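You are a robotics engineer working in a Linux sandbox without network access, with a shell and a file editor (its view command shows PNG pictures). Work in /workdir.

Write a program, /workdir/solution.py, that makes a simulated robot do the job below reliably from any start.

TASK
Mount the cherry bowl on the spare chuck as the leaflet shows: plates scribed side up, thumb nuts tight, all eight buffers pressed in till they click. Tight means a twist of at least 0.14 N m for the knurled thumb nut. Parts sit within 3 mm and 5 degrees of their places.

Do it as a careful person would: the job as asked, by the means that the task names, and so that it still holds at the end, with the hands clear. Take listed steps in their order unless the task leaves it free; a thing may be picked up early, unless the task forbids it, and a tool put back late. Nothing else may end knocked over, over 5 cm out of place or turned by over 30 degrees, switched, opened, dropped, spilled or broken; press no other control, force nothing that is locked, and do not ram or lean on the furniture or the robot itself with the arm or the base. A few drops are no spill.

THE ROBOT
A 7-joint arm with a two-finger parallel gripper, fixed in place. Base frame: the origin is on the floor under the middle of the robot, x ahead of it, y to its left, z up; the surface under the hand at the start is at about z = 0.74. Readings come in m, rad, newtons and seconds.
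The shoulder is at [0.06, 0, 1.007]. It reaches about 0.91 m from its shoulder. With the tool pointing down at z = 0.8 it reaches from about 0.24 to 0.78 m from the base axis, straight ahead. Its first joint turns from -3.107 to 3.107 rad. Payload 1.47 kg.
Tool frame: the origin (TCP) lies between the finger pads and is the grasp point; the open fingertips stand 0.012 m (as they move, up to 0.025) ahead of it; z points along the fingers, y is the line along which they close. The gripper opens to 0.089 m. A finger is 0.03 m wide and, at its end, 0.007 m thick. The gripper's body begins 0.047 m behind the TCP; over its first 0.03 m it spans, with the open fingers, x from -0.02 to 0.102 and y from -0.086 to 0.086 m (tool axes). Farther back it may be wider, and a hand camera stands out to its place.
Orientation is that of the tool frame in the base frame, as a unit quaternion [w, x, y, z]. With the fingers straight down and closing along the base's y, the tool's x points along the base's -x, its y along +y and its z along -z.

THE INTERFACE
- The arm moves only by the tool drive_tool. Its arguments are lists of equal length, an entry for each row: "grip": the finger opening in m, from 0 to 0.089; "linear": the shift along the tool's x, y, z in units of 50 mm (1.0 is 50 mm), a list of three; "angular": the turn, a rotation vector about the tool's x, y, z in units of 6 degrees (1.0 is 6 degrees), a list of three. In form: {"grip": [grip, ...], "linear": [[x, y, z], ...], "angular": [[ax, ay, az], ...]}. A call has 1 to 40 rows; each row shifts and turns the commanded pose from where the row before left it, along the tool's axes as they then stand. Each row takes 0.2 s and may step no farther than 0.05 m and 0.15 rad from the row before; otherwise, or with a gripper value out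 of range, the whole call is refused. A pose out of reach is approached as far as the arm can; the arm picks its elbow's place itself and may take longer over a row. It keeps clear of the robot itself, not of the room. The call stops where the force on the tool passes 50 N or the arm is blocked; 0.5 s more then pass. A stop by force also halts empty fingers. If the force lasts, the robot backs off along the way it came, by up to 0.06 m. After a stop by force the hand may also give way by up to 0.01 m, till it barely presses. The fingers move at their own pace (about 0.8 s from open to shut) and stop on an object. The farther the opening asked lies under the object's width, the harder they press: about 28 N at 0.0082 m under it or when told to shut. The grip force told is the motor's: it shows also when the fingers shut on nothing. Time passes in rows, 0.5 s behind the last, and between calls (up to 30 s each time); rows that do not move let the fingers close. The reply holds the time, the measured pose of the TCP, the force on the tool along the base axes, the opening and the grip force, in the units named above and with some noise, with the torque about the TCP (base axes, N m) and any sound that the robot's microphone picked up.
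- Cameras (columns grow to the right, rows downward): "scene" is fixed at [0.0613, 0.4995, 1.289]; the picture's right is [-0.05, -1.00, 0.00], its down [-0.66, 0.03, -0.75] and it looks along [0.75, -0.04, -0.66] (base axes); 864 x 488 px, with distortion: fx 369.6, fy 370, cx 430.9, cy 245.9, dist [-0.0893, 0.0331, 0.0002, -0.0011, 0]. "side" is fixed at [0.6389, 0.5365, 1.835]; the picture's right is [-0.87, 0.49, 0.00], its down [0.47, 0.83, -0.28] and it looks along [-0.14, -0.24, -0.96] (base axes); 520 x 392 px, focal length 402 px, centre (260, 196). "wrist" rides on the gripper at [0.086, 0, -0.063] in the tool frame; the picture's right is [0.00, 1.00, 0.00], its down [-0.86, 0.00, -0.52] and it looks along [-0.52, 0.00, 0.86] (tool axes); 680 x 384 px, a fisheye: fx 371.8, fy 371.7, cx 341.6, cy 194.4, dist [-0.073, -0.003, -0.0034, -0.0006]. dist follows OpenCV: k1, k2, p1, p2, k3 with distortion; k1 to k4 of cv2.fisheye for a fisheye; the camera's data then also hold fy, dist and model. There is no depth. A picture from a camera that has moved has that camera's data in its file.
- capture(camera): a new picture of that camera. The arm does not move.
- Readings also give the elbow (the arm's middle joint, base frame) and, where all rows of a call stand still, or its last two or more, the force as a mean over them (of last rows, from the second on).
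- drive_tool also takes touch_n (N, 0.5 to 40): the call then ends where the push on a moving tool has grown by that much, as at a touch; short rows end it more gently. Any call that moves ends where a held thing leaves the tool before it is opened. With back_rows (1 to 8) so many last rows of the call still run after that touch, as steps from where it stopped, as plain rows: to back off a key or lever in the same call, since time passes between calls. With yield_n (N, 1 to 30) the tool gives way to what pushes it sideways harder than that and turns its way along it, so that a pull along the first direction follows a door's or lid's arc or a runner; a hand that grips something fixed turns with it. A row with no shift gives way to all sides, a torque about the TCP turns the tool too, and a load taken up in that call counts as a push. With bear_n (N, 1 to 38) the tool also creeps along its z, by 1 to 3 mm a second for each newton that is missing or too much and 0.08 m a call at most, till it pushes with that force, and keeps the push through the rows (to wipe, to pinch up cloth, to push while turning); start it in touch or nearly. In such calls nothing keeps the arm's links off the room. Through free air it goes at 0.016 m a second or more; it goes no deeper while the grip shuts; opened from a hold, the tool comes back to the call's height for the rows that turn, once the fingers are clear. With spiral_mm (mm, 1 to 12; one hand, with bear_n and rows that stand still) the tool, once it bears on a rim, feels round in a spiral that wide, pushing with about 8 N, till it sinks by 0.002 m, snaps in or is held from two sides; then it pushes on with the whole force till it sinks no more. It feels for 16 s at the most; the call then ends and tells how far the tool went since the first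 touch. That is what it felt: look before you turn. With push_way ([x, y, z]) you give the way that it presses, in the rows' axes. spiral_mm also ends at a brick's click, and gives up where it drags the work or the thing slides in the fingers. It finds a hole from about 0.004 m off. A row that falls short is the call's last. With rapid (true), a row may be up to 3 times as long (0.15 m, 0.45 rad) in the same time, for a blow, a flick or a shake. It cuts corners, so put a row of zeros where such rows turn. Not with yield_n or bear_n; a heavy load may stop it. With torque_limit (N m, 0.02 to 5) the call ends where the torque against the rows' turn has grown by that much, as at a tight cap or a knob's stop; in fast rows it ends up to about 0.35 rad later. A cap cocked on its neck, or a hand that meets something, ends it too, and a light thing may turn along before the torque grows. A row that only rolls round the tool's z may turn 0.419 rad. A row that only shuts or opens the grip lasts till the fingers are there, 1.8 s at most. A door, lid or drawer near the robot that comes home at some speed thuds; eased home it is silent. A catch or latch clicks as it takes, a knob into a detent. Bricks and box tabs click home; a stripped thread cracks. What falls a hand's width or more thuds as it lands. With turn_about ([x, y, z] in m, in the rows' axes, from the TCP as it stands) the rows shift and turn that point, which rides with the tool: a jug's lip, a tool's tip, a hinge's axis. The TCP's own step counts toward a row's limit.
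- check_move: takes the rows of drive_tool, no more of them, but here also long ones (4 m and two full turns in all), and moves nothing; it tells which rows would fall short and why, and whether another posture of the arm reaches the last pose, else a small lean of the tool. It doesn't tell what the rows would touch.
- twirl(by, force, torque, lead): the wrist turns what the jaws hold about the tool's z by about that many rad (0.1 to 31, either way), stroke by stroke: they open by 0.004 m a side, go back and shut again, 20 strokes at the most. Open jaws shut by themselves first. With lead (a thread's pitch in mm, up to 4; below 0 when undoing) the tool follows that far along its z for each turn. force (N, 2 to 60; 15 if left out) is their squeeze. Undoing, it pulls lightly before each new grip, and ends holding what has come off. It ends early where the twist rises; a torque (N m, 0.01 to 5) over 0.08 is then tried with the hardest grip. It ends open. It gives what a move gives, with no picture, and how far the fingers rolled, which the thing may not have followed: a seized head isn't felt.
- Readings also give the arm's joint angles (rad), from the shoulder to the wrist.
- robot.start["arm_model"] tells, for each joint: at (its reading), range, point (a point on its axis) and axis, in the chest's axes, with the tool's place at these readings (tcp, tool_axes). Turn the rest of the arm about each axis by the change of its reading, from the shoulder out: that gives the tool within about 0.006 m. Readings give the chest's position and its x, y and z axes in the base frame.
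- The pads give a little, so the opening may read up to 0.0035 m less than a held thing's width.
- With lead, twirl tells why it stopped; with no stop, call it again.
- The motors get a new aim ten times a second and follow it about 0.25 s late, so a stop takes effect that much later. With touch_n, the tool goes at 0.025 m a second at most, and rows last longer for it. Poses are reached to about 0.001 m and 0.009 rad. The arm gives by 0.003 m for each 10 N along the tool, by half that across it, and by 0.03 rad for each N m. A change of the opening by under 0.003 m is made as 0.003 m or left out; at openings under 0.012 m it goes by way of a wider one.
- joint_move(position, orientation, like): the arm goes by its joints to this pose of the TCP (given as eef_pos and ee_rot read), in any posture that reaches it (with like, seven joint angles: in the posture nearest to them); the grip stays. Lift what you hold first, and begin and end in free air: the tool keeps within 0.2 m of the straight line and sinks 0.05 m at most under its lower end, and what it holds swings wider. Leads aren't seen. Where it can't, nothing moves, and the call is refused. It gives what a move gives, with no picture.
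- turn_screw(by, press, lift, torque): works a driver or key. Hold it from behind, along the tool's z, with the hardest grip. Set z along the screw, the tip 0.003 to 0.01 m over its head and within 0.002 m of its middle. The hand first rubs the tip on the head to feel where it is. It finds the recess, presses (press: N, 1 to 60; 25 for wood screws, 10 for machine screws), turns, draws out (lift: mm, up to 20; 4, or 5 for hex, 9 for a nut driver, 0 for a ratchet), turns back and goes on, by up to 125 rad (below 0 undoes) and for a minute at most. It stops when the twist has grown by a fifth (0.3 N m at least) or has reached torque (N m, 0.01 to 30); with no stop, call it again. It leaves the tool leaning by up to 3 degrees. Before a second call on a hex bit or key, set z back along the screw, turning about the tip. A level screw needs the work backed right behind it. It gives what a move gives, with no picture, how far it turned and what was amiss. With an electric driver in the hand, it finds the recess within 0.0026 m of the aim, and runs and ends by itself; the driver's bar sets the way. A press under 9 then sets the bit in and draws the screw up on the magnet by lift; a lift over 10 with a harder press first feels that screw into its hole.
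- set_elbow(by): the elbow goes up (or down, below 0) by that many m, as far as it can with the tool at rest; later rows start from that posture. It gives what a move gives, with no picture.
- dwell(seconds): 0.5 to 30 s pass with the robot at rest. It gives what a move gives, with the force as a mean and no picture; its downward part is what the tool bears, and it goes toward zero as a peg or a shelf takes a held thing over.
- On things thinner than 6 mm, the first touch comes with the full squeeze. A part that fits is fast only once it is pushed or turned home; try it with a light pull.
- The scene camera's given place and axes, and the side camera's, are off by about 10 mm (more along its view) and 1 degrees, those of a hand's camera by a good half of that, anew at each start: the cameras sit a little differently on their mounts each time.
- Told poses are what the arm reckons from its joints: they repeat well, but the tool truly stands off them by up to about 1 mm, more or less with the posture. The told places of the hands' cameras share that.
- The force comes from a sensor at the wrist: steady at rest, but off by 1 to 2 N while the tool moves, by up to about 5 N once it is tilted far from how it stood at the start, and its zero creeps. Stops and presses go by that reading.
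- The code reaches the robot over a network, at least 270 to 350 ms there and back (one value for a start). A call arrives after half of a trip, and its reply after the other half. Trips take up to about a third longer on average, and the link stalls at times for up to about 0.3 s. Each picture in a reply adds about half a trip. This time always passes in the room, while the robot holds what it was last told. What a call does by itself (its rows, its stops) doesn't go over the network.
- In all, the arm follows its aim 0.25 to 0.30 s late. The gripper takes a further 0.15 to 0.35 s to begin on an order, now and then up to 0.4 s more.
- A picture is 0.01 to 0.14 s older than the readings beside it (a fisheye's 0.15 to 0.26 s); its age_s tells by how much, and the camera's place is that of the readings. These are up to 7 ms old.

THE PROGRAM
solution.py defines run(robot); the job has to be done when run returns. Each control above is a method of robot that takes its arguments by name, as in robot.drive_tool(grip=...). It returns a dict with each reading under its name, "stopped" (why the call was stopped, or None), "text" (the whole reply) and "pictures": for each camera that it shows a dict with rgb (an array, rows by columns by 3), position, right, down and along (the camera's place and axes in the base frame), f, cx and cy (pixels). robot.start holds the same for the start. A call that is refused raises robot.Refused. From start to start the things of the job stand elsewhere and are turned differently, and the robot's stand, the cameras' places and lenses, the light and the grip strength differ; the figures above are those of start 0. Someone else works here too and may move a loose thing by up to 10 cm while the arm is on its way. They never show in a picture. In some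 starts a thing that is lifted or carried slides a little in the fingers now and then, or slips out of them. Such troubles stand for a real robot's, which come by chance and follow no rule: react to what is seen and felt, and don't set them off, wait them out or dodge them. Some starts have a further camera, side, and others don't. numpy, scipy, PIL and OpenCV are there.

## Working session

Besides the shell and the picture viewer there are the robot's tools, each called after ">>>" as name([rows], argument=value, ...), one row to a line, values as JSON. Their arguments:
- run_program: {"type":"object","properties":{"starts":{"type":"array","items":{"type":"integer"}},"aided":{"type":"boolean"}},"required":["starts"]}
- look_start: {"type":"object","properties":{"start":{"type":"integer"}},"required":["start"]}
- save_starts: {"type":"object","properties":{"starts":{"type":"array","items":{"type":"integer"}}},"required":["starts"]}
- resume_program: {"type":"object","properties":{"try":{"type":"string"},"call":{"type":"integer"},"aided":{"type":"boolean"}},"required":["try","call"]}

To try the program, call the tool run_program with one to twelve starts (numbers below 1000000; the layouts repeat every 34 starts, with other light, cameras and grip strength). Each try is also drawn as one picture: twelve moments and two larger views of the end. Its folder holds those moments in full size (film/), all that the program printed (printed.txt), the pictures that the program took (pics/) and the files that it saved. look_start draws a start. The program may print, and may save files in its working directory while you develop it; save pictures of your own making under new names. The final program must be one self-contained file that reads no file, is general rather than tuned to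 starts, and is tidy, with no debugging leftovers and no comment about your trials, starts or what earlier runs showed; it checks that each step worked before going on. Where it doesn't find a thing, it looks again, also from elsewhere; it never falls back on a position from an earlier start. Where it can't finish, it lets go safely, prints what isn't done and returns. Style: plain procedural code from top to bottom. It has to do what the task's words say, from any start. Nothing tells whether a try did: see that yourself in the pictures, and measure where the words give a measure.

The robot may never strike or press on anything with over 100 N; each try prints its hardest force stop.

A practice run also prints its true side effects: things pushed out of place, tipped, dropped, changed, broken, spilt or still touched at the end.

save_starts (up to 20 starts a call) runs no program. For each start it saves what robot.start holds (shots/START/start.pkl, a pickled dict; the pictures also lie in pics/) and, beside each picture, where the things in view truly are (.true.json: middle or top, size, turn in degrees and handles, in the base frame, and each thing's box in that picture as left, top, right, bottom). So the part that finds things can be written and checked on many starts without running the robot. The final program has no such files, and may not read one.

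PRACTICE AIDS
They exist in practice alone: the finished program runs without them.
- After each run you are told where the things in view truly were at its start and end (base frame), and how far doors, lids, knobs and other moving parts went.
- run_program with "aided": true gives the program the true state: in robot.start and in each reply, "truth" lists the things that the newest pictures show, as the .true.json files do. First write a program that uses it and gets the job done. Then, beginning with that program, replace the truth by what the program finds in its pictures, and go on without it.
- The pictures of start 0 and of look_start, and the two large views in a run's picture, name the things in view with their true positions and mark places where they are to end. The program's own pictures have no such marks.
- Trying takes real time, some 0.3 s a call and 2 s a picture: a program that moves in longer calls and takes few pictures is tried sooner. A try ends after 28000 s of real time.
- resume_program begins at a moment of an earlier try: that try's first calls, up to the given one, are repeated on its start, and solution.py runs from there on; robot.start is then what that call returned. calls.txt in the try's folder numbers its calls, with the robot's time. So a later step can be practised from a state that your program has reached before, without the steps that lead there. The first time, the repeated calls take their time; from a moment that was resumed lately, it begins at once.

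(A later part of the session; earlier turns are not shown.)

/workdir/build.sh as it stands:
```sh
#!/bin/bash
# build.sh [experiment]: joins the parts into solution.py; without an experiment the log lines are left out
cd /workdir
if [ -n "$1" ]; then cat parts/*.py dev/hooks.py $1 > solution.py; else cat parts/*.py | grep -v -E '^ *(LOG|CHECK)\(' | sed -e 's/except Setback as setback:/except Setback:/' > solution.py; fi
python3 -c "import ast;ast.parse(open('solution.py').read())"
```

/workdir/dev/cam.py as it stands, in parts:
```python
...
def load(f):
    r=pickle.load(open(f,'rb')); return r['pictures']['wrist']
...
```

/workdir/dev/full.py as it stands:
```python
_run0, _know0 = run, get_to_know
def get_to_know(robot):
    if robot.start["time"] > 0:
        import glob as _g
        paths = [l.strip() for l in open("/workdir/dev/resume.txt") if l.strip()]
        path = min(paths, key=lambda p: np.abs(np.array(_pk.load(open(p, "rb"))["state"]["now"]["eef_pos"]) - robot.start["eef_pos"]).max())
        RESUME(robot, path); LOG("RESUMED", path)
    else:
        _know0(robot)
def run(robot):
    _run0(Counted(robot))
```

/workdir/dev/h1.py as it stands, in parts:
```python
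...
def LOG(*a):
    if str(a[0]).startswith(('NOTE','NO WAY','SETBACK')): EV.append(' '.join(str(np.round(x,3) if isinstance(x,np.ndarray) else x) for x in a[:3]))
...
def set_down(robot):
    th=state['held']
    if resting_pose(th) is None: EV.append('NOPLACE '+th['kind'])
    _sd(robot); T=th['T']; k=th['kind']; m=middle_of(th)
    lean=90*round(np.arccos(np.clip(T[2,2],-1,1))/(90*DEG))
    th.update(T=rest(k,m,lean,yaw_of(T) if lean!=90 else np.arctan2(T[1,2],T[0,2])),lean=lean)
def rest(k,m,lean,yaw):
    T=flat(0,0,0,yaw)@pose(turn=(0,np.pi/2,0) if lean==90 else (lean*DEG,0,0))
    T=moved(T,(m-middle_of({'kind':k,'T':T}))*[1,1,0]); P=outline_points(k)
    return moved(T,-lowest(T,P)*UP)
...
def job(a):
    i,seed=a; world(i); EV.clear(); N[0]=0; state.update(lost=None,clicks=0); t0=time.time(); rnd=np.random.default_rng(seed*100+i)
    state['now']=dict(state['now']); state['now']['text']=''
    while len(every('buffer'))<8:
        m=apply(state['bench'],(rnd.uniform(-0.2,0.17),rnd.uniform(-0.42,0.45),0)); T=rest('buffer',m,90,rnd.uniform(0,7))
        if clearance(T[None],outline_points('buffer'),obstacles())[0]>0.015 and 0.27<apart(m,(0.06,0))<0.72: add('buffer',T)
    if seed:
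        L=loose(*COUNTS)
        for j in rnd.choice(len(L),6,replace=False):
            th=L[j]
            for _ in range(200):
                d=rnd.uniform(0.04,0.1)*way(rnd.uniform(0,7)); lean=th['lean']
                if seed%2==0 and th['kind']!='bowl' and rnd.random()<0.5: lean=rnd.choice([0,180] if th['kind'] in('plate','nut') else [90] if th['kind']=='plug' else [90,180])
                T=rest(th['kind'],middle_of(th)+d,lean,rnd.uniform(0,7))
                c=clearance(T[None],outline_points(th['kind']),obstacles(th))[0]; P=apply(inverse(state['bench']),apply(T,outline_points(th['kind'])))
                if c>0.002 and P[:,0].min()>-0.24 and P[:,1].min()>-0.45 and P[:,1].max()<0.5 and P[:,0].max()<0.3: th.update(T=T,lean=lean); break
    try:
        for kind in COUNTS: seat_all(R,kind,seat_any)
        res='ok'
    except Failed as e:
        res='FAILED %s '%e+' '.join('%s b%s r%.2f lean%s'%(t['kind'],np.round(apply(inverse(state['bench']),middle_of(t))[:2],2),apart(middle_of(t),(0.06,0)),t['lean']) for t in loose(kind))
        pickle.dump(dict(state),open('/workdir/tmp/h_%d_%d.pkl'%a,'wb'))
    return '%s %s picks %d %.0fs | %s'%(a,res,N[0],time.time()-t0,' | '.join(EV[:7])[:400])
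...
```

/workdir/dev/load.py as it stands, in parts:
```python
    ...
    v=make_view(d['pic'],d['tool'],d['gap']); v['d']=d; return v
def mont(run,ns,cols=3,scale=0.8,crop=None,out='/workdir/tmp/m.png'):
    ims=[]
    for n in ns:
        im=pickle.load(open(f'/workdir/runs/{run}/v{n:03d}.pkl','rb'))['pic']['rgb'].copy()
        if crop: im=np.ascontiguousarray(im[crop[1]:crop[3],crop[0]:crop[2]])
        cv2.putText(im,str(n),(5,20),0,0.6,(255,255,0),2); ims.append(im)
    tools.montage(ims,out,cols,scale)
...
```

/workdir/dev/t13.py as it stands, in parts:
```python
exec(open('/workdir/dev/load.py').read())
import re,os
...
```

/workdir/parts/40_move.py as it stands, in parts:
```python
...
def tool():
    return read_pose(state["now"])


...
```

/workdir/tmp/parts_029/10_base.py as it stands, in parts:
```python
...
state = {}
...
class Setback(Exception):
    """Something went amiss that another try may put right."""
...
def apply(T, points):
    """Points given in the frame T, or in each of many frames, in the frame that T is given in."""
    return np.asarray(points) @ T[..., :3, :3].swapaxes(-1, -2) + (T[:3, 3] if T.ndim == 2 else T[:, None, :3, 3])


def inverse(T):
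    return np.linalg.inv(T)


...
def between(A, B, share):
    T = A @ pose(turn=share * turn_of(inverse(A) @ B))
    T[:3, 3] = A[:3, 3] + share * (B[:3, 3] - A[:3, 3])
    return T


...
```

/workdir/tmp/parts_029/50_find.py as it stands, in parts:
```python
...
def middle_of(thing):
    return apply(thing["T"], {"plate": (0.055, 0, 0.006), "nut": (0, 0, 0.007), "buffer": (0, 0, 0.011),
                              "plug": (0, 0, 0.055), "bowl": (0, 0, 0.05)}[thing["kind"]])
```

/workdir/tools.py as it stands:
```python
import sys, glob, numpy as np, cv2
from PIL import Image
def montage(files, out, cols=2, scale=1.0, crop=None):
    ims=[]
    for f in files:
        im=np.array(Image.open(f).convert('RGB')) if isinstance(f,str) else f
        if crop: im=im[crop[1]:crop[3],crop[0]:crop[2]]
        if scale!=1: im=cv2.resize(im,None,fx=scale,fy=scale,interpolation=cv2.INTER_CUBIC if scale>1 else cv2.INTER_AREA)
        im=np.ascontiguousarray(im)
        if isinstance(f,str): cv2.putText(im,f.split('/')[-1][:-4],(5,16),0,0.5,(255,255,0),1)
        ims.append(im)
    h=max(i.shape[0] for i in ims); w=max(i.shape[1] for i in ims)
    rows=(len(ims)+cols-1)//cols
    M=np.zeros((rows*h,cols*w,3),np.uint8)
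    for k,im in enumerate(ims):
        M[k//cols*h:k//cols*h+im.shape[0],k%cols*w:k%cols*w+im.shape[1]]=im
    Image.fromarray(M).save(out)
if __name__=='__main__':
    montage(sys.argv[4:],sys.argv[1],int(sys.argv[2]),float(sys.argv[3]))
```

```bash
cd /workdir && N=14 ./S 032; for a in "029_start60 39 43" "029_start60 455 459" "029_start65 187 191" "029_start62 109 114"; do echo "== $a"; W=190 ./LL $a | grep -v -E "route|snap"; done; grep -E "LOCATE|PART" runs/029_start60/log.txt | sed -n '1,4p' ; grep -A12 "did not shut" runs/029_start65/log.txt | grep -E "LOCATE"; grep -E "LOCATE" runs/029_start6[05]/log.txt;  cat > dev/t11.py <<'E'
exec(open('/workdir/dev/load.py').read())
ims=[]
for r,ns in (('029_start60',(18,19,103)),('029_start60',(104,)),('029_start65',(48,49)),('029_start62',(31,32,33))):
  for n in ns:
    im=pickle.load(open(f'/workdir/runs/{r}/v{n:03d}.pkl','rb'))['pic']['rgb'].copy(); cv2.putText(im,r[-2:]+':%d'%n,(5,20),0,0.6,(255,255,0),2); ims.append(im)
tools.montage(ims,'/workdir/tmp/m.png',3,0.7)
E
python3 dev/t11.py
```

```text
032_start61 2821 #759 {'direct': 17, 'aside': 10, 'spiral': 2} The bowl is mounted.
      #311 v88 the nut slipped out of the fingers
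      #360 v101 the nut slipped out of the fingers
== 029_start60 39 43
116 #39 drive 3 {'touch_n': 4} [0.3975, 0.3456, 0.7672] F [0.0, 0.5, 0.1] gap 0.0356 0.0 
120 #40 drive 1 [0.3975, 0.3455, 0.7672] F [0.0, 0.5, 0.0] gap 0.0 23.0 
121 #41 drive 2 [0.3975, 0.3455, 0.7672] F [0.0, 0.5, -0.1] gap 0.0 22.6 
122 #42 drive 1 [0.3975, 0.3455, 0.7672] F [0.0, 0.4, 0.0] gap 0.036 0.0 
124 #42 SETBACK the fingers did not shut on the nut
124 #43 drive 4 [0.3976, 0.3457, 0.8073] F [-0.1, 0.5, -0.2] gap 0.036 0.0 
== 029_start60 455 459
1844 #455 drive 3 {'touch_n': 4} [0.833, 0.2599, 0.7708] F [0.0, -0.6, 0.1] gap 0.04 0.0 
1847 #456 drive 1 [0.8346, 0.2578, 0.7744] F [-0.9, -2.5, 3.8] gap 0.0068 27.7 
1849 #457 drive 2 [0.8346, 0.2579, 0.7743] F [-0.6, -2.3, 3.7] gap 0.0068 27.3 
1850 #458 drive 1 [0.8346, 0.2579, 0.7742] F [0.0, -0.5, 0.0] gap 0.04 0.0 
1852 #458 SETBACK the fingers did not shut on the buffer
1852 #459 drive 4 [0.824, 0.2407, 0.8019] F [-0.1, -0.3, -0.2] gap 0.04 0.0 
== 029_start65 187 191
670 #187 drive 4 {'touch_n': 4} [0.4404, 0.1972, 0.7676] F [0.8, -0.1, -1.1] gap 0.036 0.0 
673 #188 drive 1 [0.4404, 0.1973, 0.7678] F [0.8, 0.0, -1.1] gap 0.0 21.7 
675 #189 drive 2 [0.4404, 0.1973, 0.7678] F [0.8, 0.1, -1.2] gap 0.0 22.2 
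676 #190 drive 1 [0.4404, 0.1973, 0.7678] F [0.8, 0.1, -1.1] gap 0.036 0.1 
678 #190 SETBACK the fingers did not shut on the nut
678 #191 drive 4 [0.4405, 0.1975, 0.8078] F [0.9, 0.4, -1.4] gap 0.036 0.0 
== 029_start62 109 114
325 #109 joint 0 {'position': [0.466, -0.202, 0.844], 'orientation': [-0.128, 0.837, 0.482, 0.225], 'like': [-0.668, 0.195, -0.002, 2.22, 0.669, 0.926, -2.18]} [0.4656, -0.2018, 0.8448] F [0
327 #110 arcs [0.2231999933719635]
327 #110 PART plate [0.4825, -0.1637, 0.746] 0 direct
327 #111 drive 17 [0.4837, -0.1627, 0.8024] F [0.1, 0.1, 0.6] gap 0.0741 0.1 
333 #112 hover plate 0.3337 0.7586
333 #113 drive 3 {'touch_n': 4} [0.4835, -0.1632, 0.7691] F [-0.5, -0.5, 2.1] gap 0.0741 0.3 ["stopped in row 2 TOUCH]
336 #113 SETBACK the fingers met something on their way to the plate
336 #114 drive 4 [0.4835, -0.1624, 0.8092] F [0.1, 0.3, 0.4] gap 0.0741 0.0 
109 #36 PART nut [0.3974, 0.3451, 0.747] 0 aside
146 #51 LOCATE nut 0.0154 90 [0.4398, 0.3565, 0.7508] 90.0
182 #61 LOCATE nut 0.6661 0 [0.3799, 0.2858, 0.747] 0.0
192 #63 PART nut [0.3802, 0.2856, 0.747] 0 aside
runs/029_start60/log.txt:146 #51 LOCATE nut 0.0154 90 [0.4398, 0.3565, 0.7508] 90.0
runs/029_start60/log.txt:182 #61 LOCATE nut 0.6661 0 [0.3799, 0.2858, 0.747] 0.0
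runs/029_start60/log.txt:1871 #468 LOCATE buffer 0.5867 90 [0.8464, 0.2843, 0.749] 90.0
runs/029_start65/log.txt:892 #218 LOCATE nut 0.654 0 [0.4815, 0.1646, 0.747] 0.0
```

View /workdir/tmp/m.png

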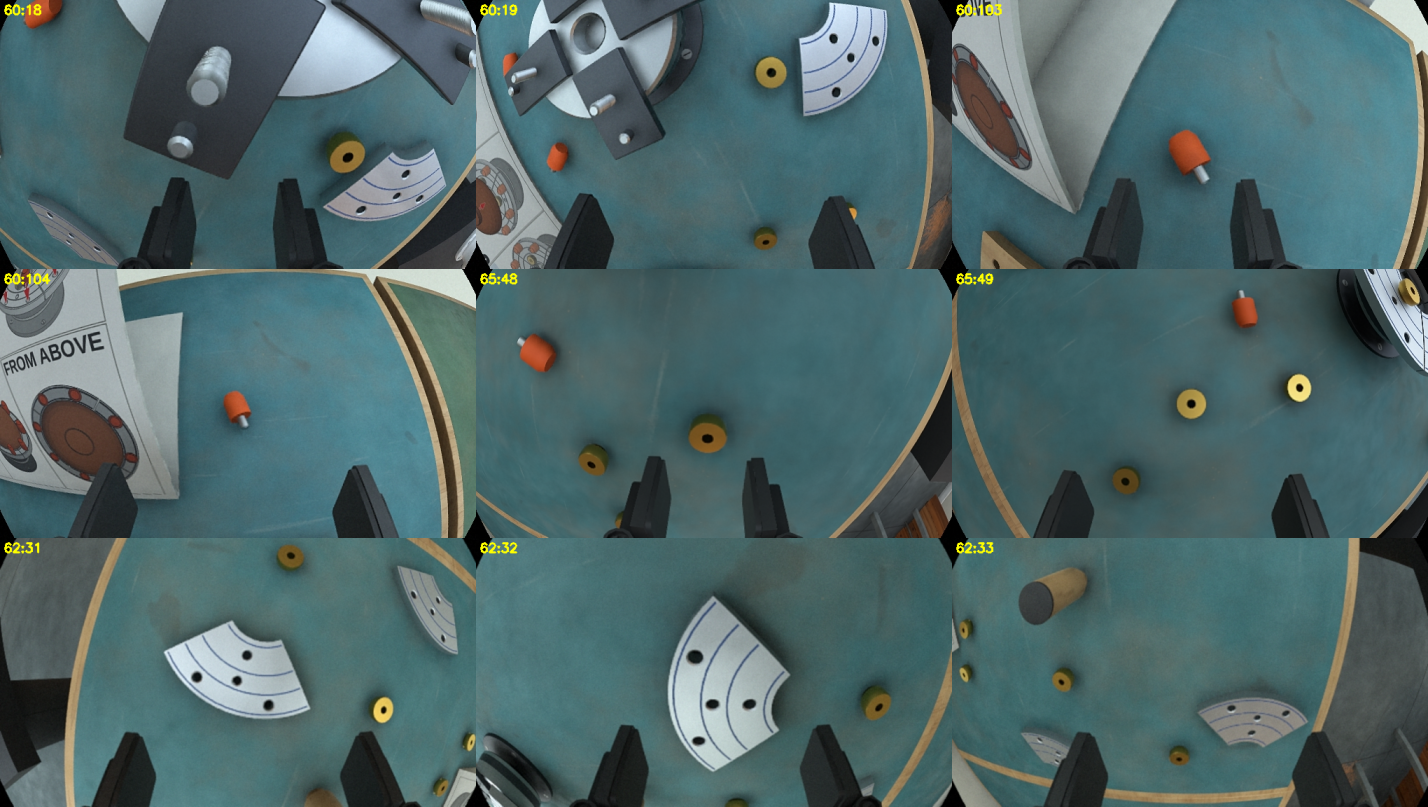

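```bash
cd /workdir && cat > dev/stress.py <<'E'
exec(open("/workdir/dev/full.py").read())
_rnd = np.random.default_rng(int(_time.time() * 1000) % 100000)
_left = {"plate": 2, "nut": 2, "buffer": 2, "plug": 1, "bowl": 1}
_P = {"plate": 0.22, "nut": 0.22, "buffer": 0.1, "plug": 0.5, "bowl": 0.5}
_drive1 = drive
def drive(robot, poses, grip=None, step=0.04, rest=2, **options):
    th = state["held"]
    lowering = options.get("touch_n") == 4 and step == 0.003
    if th and (len(poses) > 6 or lowering) and _left[th["kind"]] and _rnd.random() < _P[th["kind"]] * (0.5 if lowering else 1.3):
        _left[th["kind"]] -= 1
        if lowering:
            poses = [between(tool(), poses[0], s) for s in _rnd.uniform(0, 0.5) + np.array([0, 0.05, 0.1])]; j = 1
        else:
            j = max(1, int(len(poses) * _rnd.uniform(0.1, 1) ** 0.4) - 1)
        _drive1(robot, poses[:j], grip, step, 1)
        state["held"] = None
        LOG("NOTE testdrop", th["kind"], "lowering" if lowering else "", apply(inverse(state["bench"]), middle_of({**th, "T": tool() @ th["in_hand"]})).round(3))
        _drive1(robot, poses[j:j + 3], state["now"]["finger_gap"] + 0.006, step, 0)
        state["held"] = th
        _drive1(robot, [], th["grasp"]["opening"], rest=1)
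        raise Setback("testdrop")
    return _drive1(robot, poses, grip, step, rest, **options)
E
./build.sh dev/stress.py; python3 - <<'E'
s=open('/workdir/dev/h1.py').read()
s=s.replace("    th.update(T=rest(k,m,lean,","    if k=='plate' and lean==90: lean=0\n    th.update(T=rest(k,m,lean,")
s=s.replace("if c>0.002 and P","if c>0.002 and P")
open('/workdir/dev/h1.py','w').write(s)
E
```

```text
(no output)
```

>>> run_program(starts=[37,39,40,68,77,88,93,95])

```text
start 37: the program ran to its end; ended at 4016 s after 1153 calls; force stops 0; side effects: none; picture: runs/033_start37/film.png
truly, at the start (base frame, m): quarter plate middle [0.421, 0.135, 0.746], turned 102.0 degrees; quarter plate middle [0.36, 0.588, 0.746], turned 73.0 degrees; quarter plate middle [0.305, 0.266, 0.746], turned 60.0 degrees; quarter plate middle [0.565, 0.61, 0.746], turned -128.0 degrees; padded support plug middle [0.695, -0.092, 0.775], turned -14.0 degrees; upturned cherry bowl middle [0.374, -0.008, 0.769], turned -95.0 degrees; knurled thumb nut middle [0.533, 0.387, 0.747], turned 49.0 degrees; knurled thumb nut middle [0.349, 0.485, 0.747], turned 12.0 degrees; knurled thumb nut middle [0.297, 0.681, 0.747], turned -102.0 degrees; knurled thumb nut middle [0.58, 0.352, 0.747], turned 44.0 degrees; rubber buffer middle [0.57, 0.193, 0.749], turned 137.0 degrees; rubber buffer middle [0.331, -0.123, 0.749], turned -118.0 degrees; rubber buffer middle [0.317, 0.162, 0.749], turned 92.0 degrees; rubber buffer middle [0.508, -0.078, 0.749], turned -59.0 degrees; rubber buffer middle [0.418, 0.373, 0.749], turned 109.0 degrees; rubber buffer middle [0.632, -0.087, 0.749], turned 109.0 degrees
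truly, at the end (base frame, m): quarter plate middle [0.403, 0.263, 0.812], turned -180.0 degrees; quarter plate middle [0.455, 0.315, 0.812], turned 90.0 degrees; quarter plate middle [0.507, 0.263, 0.812], turned 0.0 degrees; quarter plate middle [0.455, 0.211, 0.812], turned -90.0 degrees; padded support plug middle [0.463, 0.274, 0.824], turned -39.0 degrees; upturned cherry bowl middle [0.374, -0.008, 0.769], turned -95.0 degrees; knurled thumb nut middle [0.455, 0.302, 0.825], turned -4.0 degrees; knurled thumb nut middle [0.415, 0.263, 0.825], turned -26.0 degrees; knurled thumb nut middle [0.455, 0.223, 0.825], turned -158.0 degrees; knurled thumb nut middle [0.495, 0.262, 0.825], turned 38.0 degrees; rubber buffer middle [0.387, 0.291, 0.824], turned -108.0 degrees; rubber buffer middle [0.387, 0.234, 0.824], turned -165.0 degrees; rubber buffer middle [0.427, 0.194, 0.824], turned 92.0 degrees; rubber buffer middle [0.523, 0.291, 0.824], turned -11.0 degrees; rubber buffer middle [0.427, 0.331, 0.824], turned 51.0 degrees; rubber buffer middle [0.484, 0.195, 0.824], turned -56.0 degrees
Stopped: not all plugs could be seated.
Not done: plug, 1 of 1.
Not done: bowl, 1 of 1.

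start 39: the program ran to its end; ended at 3272 s after 992 calls; force stops 0; side effects: none; picture: runs/033_start39/film.png
truly, at the start (base frame, m): quarter plate middle [0.431, 0.343, 0.746], turned 113.0 degrees; quarter plate middle [0.341, -0.083, 0.746], turned 103.0 degrees; quarter plate middle [0.32, 0.164, 0.746], turned 143.0 degrees; quarter plate middle [0.518, 0.13, 0.746], turned 4.0 degrees; padded support plug middle [0.448, 0.061, 0.775], turned 151.0 degrees; upturned cherry bowl middle [0.449, -0.415, 0.769], turned 49.0 degrees; knurled thumb nut middle [0.612, 0.206, 0.747], turned 129.0 degrees; knurled thumb nut middle [0.581, 0.304, 0.747], turned -140.0 degrees; knurled thumb nut middle [0.504, 0.033, 0.747], turned 59.0 degrees; knurled thumb nut middle [0.532, 0.252, 0.747], turned 166.0 degrees; rubber buffer middle [0.606, -0.461, 0.749], turned -72.0 degrees; rubber buffer middle [0.602, -0.171, 0.749], turned -90.0 degrees; rubber buffer middle [0.654, -0.037, 0.749], turned 67.0 degrees; rubber buffer middle [0.487, -0.208, 0.749], turned 126.0 degrees; rubber buffer middle [0.599, -0.023, 0.749], turned 102.0 degrees; rubber buffer middle [0.719, -0.287, 0.749], turned 1.0 degrees
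truly, at the end (base frame, m): quarter plate middle [0.557, -0.088, 0.812], turned 0.0 degrees; quarter plate middle [0.453, -0.088, 0.812], turned -180.0 degrees; quarter plate middle [0.505, -0.035, 0.812], turned 90.0 degrees; quarter plate middle [0.597, -0.057, 0.772], turned -85.0 degrees; padded support plug middle [0.448, 0.061, 0.775], turned 151.0 degrees; upturned cherry bowl middle [0.449, -0.415, 0.769], turned 49.0 degrees; knurled thumb nut middle [0.612, 0.206, 0.747], turned 129.0 degrees; knurled thumb nut middle [0.581, 0.304, 0.747], turned -140.0 degrees; knurled thumb nut middle [0.632, 0.123, 0.747], turned 62.0 degrees; knurled thumb nut middle [0.532, 0.252, 0.747], turned 166.0 degrees; rubber buffer middle [0.606, -0.461, 0.749], turned -72.0 degrees; rubber buffer middle [0.602, -0.171, 0.749], turned -90.0 degrees; rubber buffer middle [0.654, -0.037, 0.749], turned 67.0 degrees; rubber buffer middle [0.393, -0.295, 0.749], turned 10.0 degrees; rubber buffer middle [0.6, 0.037, 0.749], turned -170.0 degrees; rubber buffer middle [0.719, -0.287, 0.749], turned 1.0 degrees
Stopped: a plate was not found.
Not done: plate, 1 of 4.
Not done: nut, 4 of 4.
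Not done: buffer, 8 of 8.
Not done: plug, 1 of 1.
Not done: bowl, 1 of 1.

start 40: the program ran to its end; ended at 3171 s after 869 calls; force stops 0; side effects: none; picture: runs/033_start40/film.png
truly, at the start (base frame, m): quarter plate middle [0.4, 0.223, 0.746], turned 85.0 degrees; quarter plate middle [0.581, 0.15, 0.746], turned 83.0 degrees; quarter plate middle [0.346, -0.046, 0.746], turned -29.0 degrees; quarter plate middle [0.487, 0.375, 0.746], turned 148.0 degrees; padded support plug middle [0.52, 0.075, 0.775], turned -96.0 degrees; upturned cherry bowl middle [0.405, -0.37, 0.769], turned 79.0 degrees; knurled thumb nut middle [0.579, 0.051, 0.747], turned -12.0 degrees; knurled thumb nut middle [0.587, 0.257, 0.747], turned -134.0 degrees; knurled thumb nut middle [0.626, -0.038, 0.747], turned -167.0 degrees; knurled thumb nut middle [0.297, 0.286, 0.747], turned 21.0 degrees; rubber buffer middle [0.379, -0.146, 0.749], turned 176.0 degrees; rubber buffer middle [0.405, -0.219, 0.749], turned -24.0 degrees; rubber buffer middle [0.522, -0.177, 0.749], turned -142.0 degrees; rubber buffer middle [0.463, -0.239, 0.749], turned 163.0 degrees; rubber buffer middle [0.635, -0.106, 0.749], turned -172.0 degrees; rubber buffer middle [0.467, -0.121, 0.749], turned -21.0 degrees
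truly, at the end (base frame, m): quarter plate middle [0.557, -0.037, 0.812], turned 3.0 degrees; quarter plate middle [0.505, 0.015, 0.812], turned 91.0 degrees; quarter plate middle [0.452, -0.037, 0.812], turned 179.0 degrees; quarter plate middle [0.505, -0.089, 0.812], turned -91.0 degrees; padded support plug middle [0.504, -0.037, 0.819], turned -135.0 degrees; upturned cherry bowl middle [0.504, -0.037, 0.847], turned -17.0 degrees; knurled thumb nut middle [0.505, -0.077, 0.825], turned 146.0 degrees; knurled thumb nut middle [0.505, 0.003, 0.825], turned -172.0 degrees; knurled thumb nut middle [0.545, -0.037, 0.825], turned 2.0 degrees; knurled thumb nut middle [0.465, -0.037, 0.825], turned -44.0 degrees; rubber buffer middle [0.436, -0.066, 0.824], turned -162.0 degrees; rubber buffer middle [0.575, -0.065, 0.824], turned -16.0 degrees; rubber buffer middle [0.477, -0.105, 0.824], turned -67.0 degrees; rubber buffer middle [0.477, 0.031, 0.824], turned 138.0 degrees; rubber buffer middle [0.533, -0.106, 0.824], turned -88.0 degrees; rubber buffer middle [0.437, -0.009, 0.824], turned 137.0 degrees
The bowl is mounted.

start 68: the program ran to its end; ended at 2968 s after 804 calls; force stops 0; side effects: none; picture: runs/033_start68/film.png
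truly, at the start (base frame, m): quarter plate middle [0.446, 0.365, 0.746], turned -171.0 degrees; quarter plate middle [0.621, 0.415, 0.746], turned 91.0 degrees; quarter plate middle [0.382, 0.524, 0.746], turned 170.0 degrees; quarter plate middle [0.616, 0.629, 0.746], turned -44.0 degrees; padded support plug middle [0.429, 0.058, 0.775], turned 59.0 degrees; upturned cherry bowl middle [0.442, -0.078, 0.769], turned -168.0 degrees; knurled thumb nut middle [0.493, 0.478, 0.747], turned 128.0 degrees; knurled thumb nut middle [0.725, 0.403, 0.747], turned 126.0 degrees; knurled thumb nut middle [0.498, 0.524, 0.747], turned 138.0 degrees; knurled thumb nut middle [0.522, 0.594, 0.747], turned -38.0 degrees; rubber buffer middle [0.494, 0.097, 0.749], turned -119.0 degrees; rubber buffer middle [0.642, 0.176, 0.749], turned -118.0 degrees; rubber buffer middle [0.626, 0.124, 0.749], turned -9.0 degrees; rubber buffer middle [0.662, 0.026, 0.749], turned -27.0 degrees; rubber buffer middle [0.428, 0.131, 0.749], turned -111.0 degrees; rubber buffer middle [0.586, -0.203, 0.749], turned -140.0 degrees
truly, at the end (base frame, m): quarter plate middle [0.505, 0.265, 0.812], turned 90.0 degrees; quarter plate middle [0.557, 0.213, 0.812], turned 0.0 degrees; quarter plate middle [0.453, 0.212, 0.812], turned 180.0 degrees; quarter plate middle [0.505, 0.16, 0.812], turned -90.0 degrees; padded support plug middle [0.461, 0.185, 0.838], turned 26.0 degrees; upturned cherry bowl middle [0.442, -0.078, 0.769], turned -168.0 degrees; knurled thumb nut middle [0.505, 0.253, 0.825], turned 92.0 degrees; knurled thumb nut middle [0.545, 0.213, 0.825], turned 102.0 degrees; knurled thumb nut middle [0.465, 0.213, 0.825], turned 101.0 degrees; knurled thumb nut middle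 [0.505, 0.173, 0.825], turned -125.0 degrees; rubber buffer middle [0.533, 0.281, 0.824], turned 108.0 degrees; rubber buffer middle [0.573, 0.184, 0.824], turned -42.0 degrees; rubber buffer middle [0.476, 0.144, 0.824], turned -115.0 degrees; rubber buffer middle [0.437, 0.184, 0.824], turned -40.0 degrees; rubber buffer middle [0.437, 0.241, 0.824], turned 160.0 degrees; rubber buffer middle [0.476, 0.281, 0.824], turned 116.0 degrees
Stopped: a plug was not found.
Not done: plug, 1 of 1.
Not done: bowl, 1 of 1.

start 77: the program ran to its end; ended at 3348 s after 927 calls; force stops 0; side effects: none; picture: runs/033_start77/film.png
truly, at the start (base frame, m): quarter plate middle [0.372, 0.295, 0.746], turned -128.0 degrees; quarter plate middle [0.403, 0.605, 0.746], turned -17.0 degrees; quarter plate middle [0.089, 0.634, 0.746], turned 167.0 degrees; quarter plate middle [0.222, 0.724, 0.746], turned 6.0 degrees; padded support plug middle [0.435, 0.501, 0.775], turned -160.0 degrees; upturned cherry bowl middle [0.553, 0.134, 0.769], turned -37.0 degrees; knurled thumb nut middle [0.326, 0.472, 0.747], turned 72.0 degrees; knurled thumb nut middle [0.285, 0.525, 0.747], turned 142.0 degrees; knurled thumb nut middle [0.139, 0.502, 0.747], turned 178.0 degrees; knurled thumb nut middle [0.246, 0.457, 0.747], turned -143.0 degrees; rubber buffer middle [0.485, 0.223, 0.749], turned 50.0 degrees; rubber buffer middle [0.568, 0.418, 0.749], turned -170.0 degrees; rubber buffer middle [0.505, 0.299, 0.749], turned -170.0 degrees; rubber buffer middle [0.477, 0.539, 0.749], turned -121.0 degrees; rubber buffer middle [0.722, 0.33, 0.749], turned -21.0 degrees; rubber buffer middle [0.62, 0.4, 0.749], turned -122.0 degrees
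truly, at the end (base frame, m): quarter plate middle [0.417, 0.439, 0.812], turned 135.0 degrees; quarter plate middle [0.491, 0.438, 0.812], turned 44.0 degrees; quarter plate middle [0.418, 0.364, 0.812], turned -135.0 degrees; quarter plate middle [0.491, 0.365, 0.812], turned -46.0 degrees; padded support plug middle [0.454, 0.401, 0.819], turned 60.0 degrees; upturned cherry bowl middle [0.454, 0.401, 0.847], turned -7.0 degrees; knurled thumb nut middle [0.426, 0.373, 0.825], turned 28.0 degrees; knurled thumb nut middle [0.483, 0.43, 0.825], turned 107.0 degrees; knurled thumb nut middle [0.426, 0.43, 0.825], turned 144.0 degrees; knurled thumb nut middle [0.483, 0.373, 0.825], turned -178.0 degrees; rubber buffer middle [0.482, 0.333, 0.824], turned -18.0 degrees; rubber buffer middle [0.523, 0.429, 0.824], turned -93.0 degrees; rubber buffer middle [0.483, 0.469, 0.824], turned -43.0 degrees; rubber buffer middle [0.386, 0.43, 0.824], turned 162.0 degrees; rubber buffer middle [0.426, 0.47, 0.824], turned 107.0 degrees; rubber buffer middle [0.426, 0.333, 0.824], turned -88.0 degrees
The bowl is mounted.

start 88: the program ran to its end; ended at 3023 s after 828 calls; force stops 0; side effects: none; picture: runs/033_start88/film.png
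truly, at the start (base frame, m): quarter plate middle [0.224, 0.332, 0.746], turned -132.0 degrees; quarter plate middle [0.302, 0.472, 0.746], turned -28.0 degrees; quarter plate middle [0.144, 0.483, 0.746], turned 164.0 degrees; quarter plate middle [0.106, 0.63, 0.746], turned -65.0 degrees; padded support plug middle [0.319, 0.17, 0.775], turned 68.0 degrees; upturned cherry bowl middle [0.504, 0.19, 0.769], turned -109.0 degrees; knurled thumb nut middle [-0.018, 0.703, 0.747], turned -163.0 degrees; knurled thumb nut middle [0.022, 0.495, 0.747], turned 17.0 degrees; knurled thumb nut middle [0.224, 0.696, 0.747], turned 144.0 degrees; knurled thumb nut middle [0.269, 0.758, 0.747], turned 174.0 degrees; rubber buffer middle [0.372, 0.231, 0.749], turned 25.0 degrees; rubber buffer middle [0.525, 0.044, 0.749], turned 47.0 degrees; rubber buffer middle [0.588, 0.047, 0.749], turned 121.0 degrees; rubber buffer middle [0.314, 0.332, 0.749], turned -36.0 degrees; rubber buffer middle [0.739, 0.313, 0.749], turned -157.0 degrees; rubber buffer middle [0.325, 0.248, 0.749], turned 21.0 degrees
truly, at the end (base frame, m): quarter plate middle [0.347, 0.364, 0.812], turned -135.0 degrees; quarter plate middle [0.42, 0.438, 0.812], turned 45.0 degrees; quarter plate middle [0.347, 0.438, 0.812], turned 136.0 degrees; quarter plate middle [0.421, 0.365, 0.812], turned -45.0 degrees; padded support plug middle [0.383, 0.401, 0.819], turned 99.0 degrees; upturned cherry bowl middle [0.383, 0.401, 0.847], turned -107.0 degrees; knurled thumb nut middle [0.412, 0.43, 0.825], turned 131.0 degrees; knurled thumb nut middle [0.355, 0.373, 0.825], turned -18.0 degrees; knurled thumb nut middle [0.355, 0.43, 0.825], turned 112.0 degrees; knurled thumb nut middle [0.412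, 0.373, 0.825], turned 86.0 degrees; rubber buffer middle [0.315, 0.43, 0.824], turned -53.0 degrees; rubber buffer middle [0.452, 0.373, 0.824], turned -29.0 degrees; rubber buffer middle [0.356, 0.333, 0.824], turned -105.0 degrees; rubber buffer middle [0.412, 0.47, 0.824], turned -168.0 degrees; rubber buffer middle [0.451, 0.429, 0.824], turned 10.0 degrees; rubber buffer middle [0.316, 0.373, 0.824], turned -155.0 degrees
The bowl is mounted.

start 93: the program ran to its end; ended at 3604 s after 1006 calls; force stops 0; side effects: none; picture: runs/033_start93/film.png
truly, at the start (base frame, m): quarter plate middle [0.401, 0.17, 0.746], turned -114.0 degrees; quarter plate middle [0.449, 0.492, 0.746], turned -74.0 degrees; quarter plate middle [0.232, 0.529, 0.746], turned 166.0 degrees; quarter plate middle [0.265, 0.287, 0.746], turned -132.0 degrees; padded support plug middle [0.727, 0.249, 0.775], turned -3.0 degrees; upturned cherry bowl middle [0.592, -0.02, 0.769], turned -58.0 degrees; knurled thumb nut middle [0.095, 0.466, 0.747], turned -140.0 degrees; knurled thumb nut middle [0.17, 0.625, 0.747], turned 119.0 degrees; knurled thumb nut middle [0.131, 0.576, 0.747], turned -86.0 degrees; knurled thumb nut middle [0.324, 0.622, 0.747], turned 74.0 degrees; rubber buffer middle [0.657, 0.148, 0.749], turned 98.0 degrees; rubber buffer middle [0.355, 0.391, 0.749], turned -54.0 degrees; rubber buffer middle [0.574, 0.192, 0.749], turned 176.0 degrees; rubber buffer middle [0.47, 0.233, 0.749], turned 126.0 degrees; rubber buffer middle [0.572, 0.406, 0.749], turned 178.0 degrees; rubber buffer middle [0.562, 0.269, 0.749], turned 109.0 degrees
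truly, at the end (base frame, m): quarter plate middle [0.491, 0.294, 0.812], turned -45.0 degrees; quarter plate middle [0.417, 0.367, 0.812], turned 134.0 degrees; quarter plate middle [0.491, 0.367, 0.812], turned 46.0 degrees; quarter plate middle [0.417, 0.293, 0.812], turned -135.0 degrees; padded support plug middle [0.455, 0.33, 0.819], turned 12.0 degrees; upturned cherry bowl middle [0.592, -0.02, 0.769], turned -58.0 degrees; knurled thumb nut middle [0.426, 0.302, 0.825], turned 92.0 degrees; knurled thumb nut middle [0.483, 0.302, 0.825], turned 54.0 degrees; knurled thumb nut middle [0.483, 0.359, 0.825], turned -136.0 degrees; knurled thumb nut middle [0.426, 0.359, 0.825], turned 51.0 degrees; rubber buffer middle [0.482, 0.398, 0.824], turned -86.0 degrees; rubber buffer middle [0.386, 0.359, 0.824], turned 176.0 degrees; rubber buffer middle [0.523, 0.359, 0.824], turned -34.0 degrees; rubber buffer middle [0.482, 0.263, 0.824], turned 71.0 degrees; rubber buffer middle [0.386, 0.302, 0.824], turned -175.0 degrees; rubber buffer middle [0.426, 0.398, 0.824], turned 84.0 degrees
Stopped: not all plugs could be seated.
Not done: plug, 1 of 1.
Not done: bowl, 1 of 1.

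start 95: the program ran to its end; ended at 2849 s after 752 calls; force stops 0; side effects: none; picture: runs/033_start95/film.png
truly, at the start (base frame, m): quarter plate middle [0.448, 0.129, 0.746], turned 0.0 degrees; quarter plate middle [0.421, 0.434, 0.746], turned 135.0 degrees; quarter plate middle [0.522, 0.269, 0.746], turned 16.0 degrees; quarter plate middle [0.685, 0.374, 0.746], turned 102.0 degrees; padded support plug middle [0.429, -0.148, 0.775], turned -6.0 degrees; upturned cherry bowl middle [0.437, -0.345, 0.769], turned -40.0 degrees; knurled thumb nut middle [0.494, 0.033, 0.747], turned 50.0 degrees; knurled thumb nut middle [0.639, 0.448, 0.747], turned 17.0 degrees; knurled thumb nut middle [0.617, 0.179, 0.747], turned 56.0 degrees; knurled thumb nut middle [0.759, 0.214, 0.747], turned 90.0 degrees; rubber buffer middle [0.426, -0.086, 0.749], turned 64.0 degrees; rubber buffer middle [0.534, -0.147, 0.749], turned -128.0 degrees; rubber buffer middle [0.356, -0.146, 0.749], turned -85.0 degrees; rubber buffer middle [0.493, -0.199, 0.749], turned 71.0 degrees; rubber buffer middle [0.633, 0.07, 0.749], turned 58.0 degrees; rubber buffer middle [0.611, -0.389, 0.749], turned 41.0 degrees
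truly, at the end (base frame, m): quarter plate middle [0.555, 0.015, 0.812], turned 89.0 degrees; quarter plate middle [0.503, -0.037, 0.812], turned 179.0 degrees; quarter plate middle [0.607, -0.037, 0.812], turned 0.0 degrees; quarter plate middle [0.555, -0.089, 0.812], turned -90.0 degrees; padded support plug middle [0.554, -0.037, 0.819], turned 24.0 degrees; upturned cherry bowl middle [0.553, -0.038, 0.847], turned -92.0 degrees; knurled thumb nut middle [0.555, 0.003, 0.825], turned 27.0 degrees; knurled thumb nut middle [0.555, -0.077, 0.825], turned -64.0 degrees; knurled thumb nut middle [0.595, -0.037, 0.825], turned 22.0 degrees; knurled thumb nut middle [0.515, -0.037, 0.825], turned 44.0 degrees; rubber buffer middle [0.527, 0.031, 0.824], turned 96.0 degrees; rubber buffer middle [0.526, -0.105, 0.824], turned -132.0 degrees; rubber buffer middle [0.486, -0.066, 0.824], turned -150.0 degrees; rubber buffer middle [0.583, -0.105, 0.824], turned -46.0 degrees; rubber buffer middle [0.487, -0.009, 0.824], turned 140.0 degrees; rubber buffer middle [0.623, -0.065, 0.824], turned -61.0 degrees
The bowl is mounted.
```

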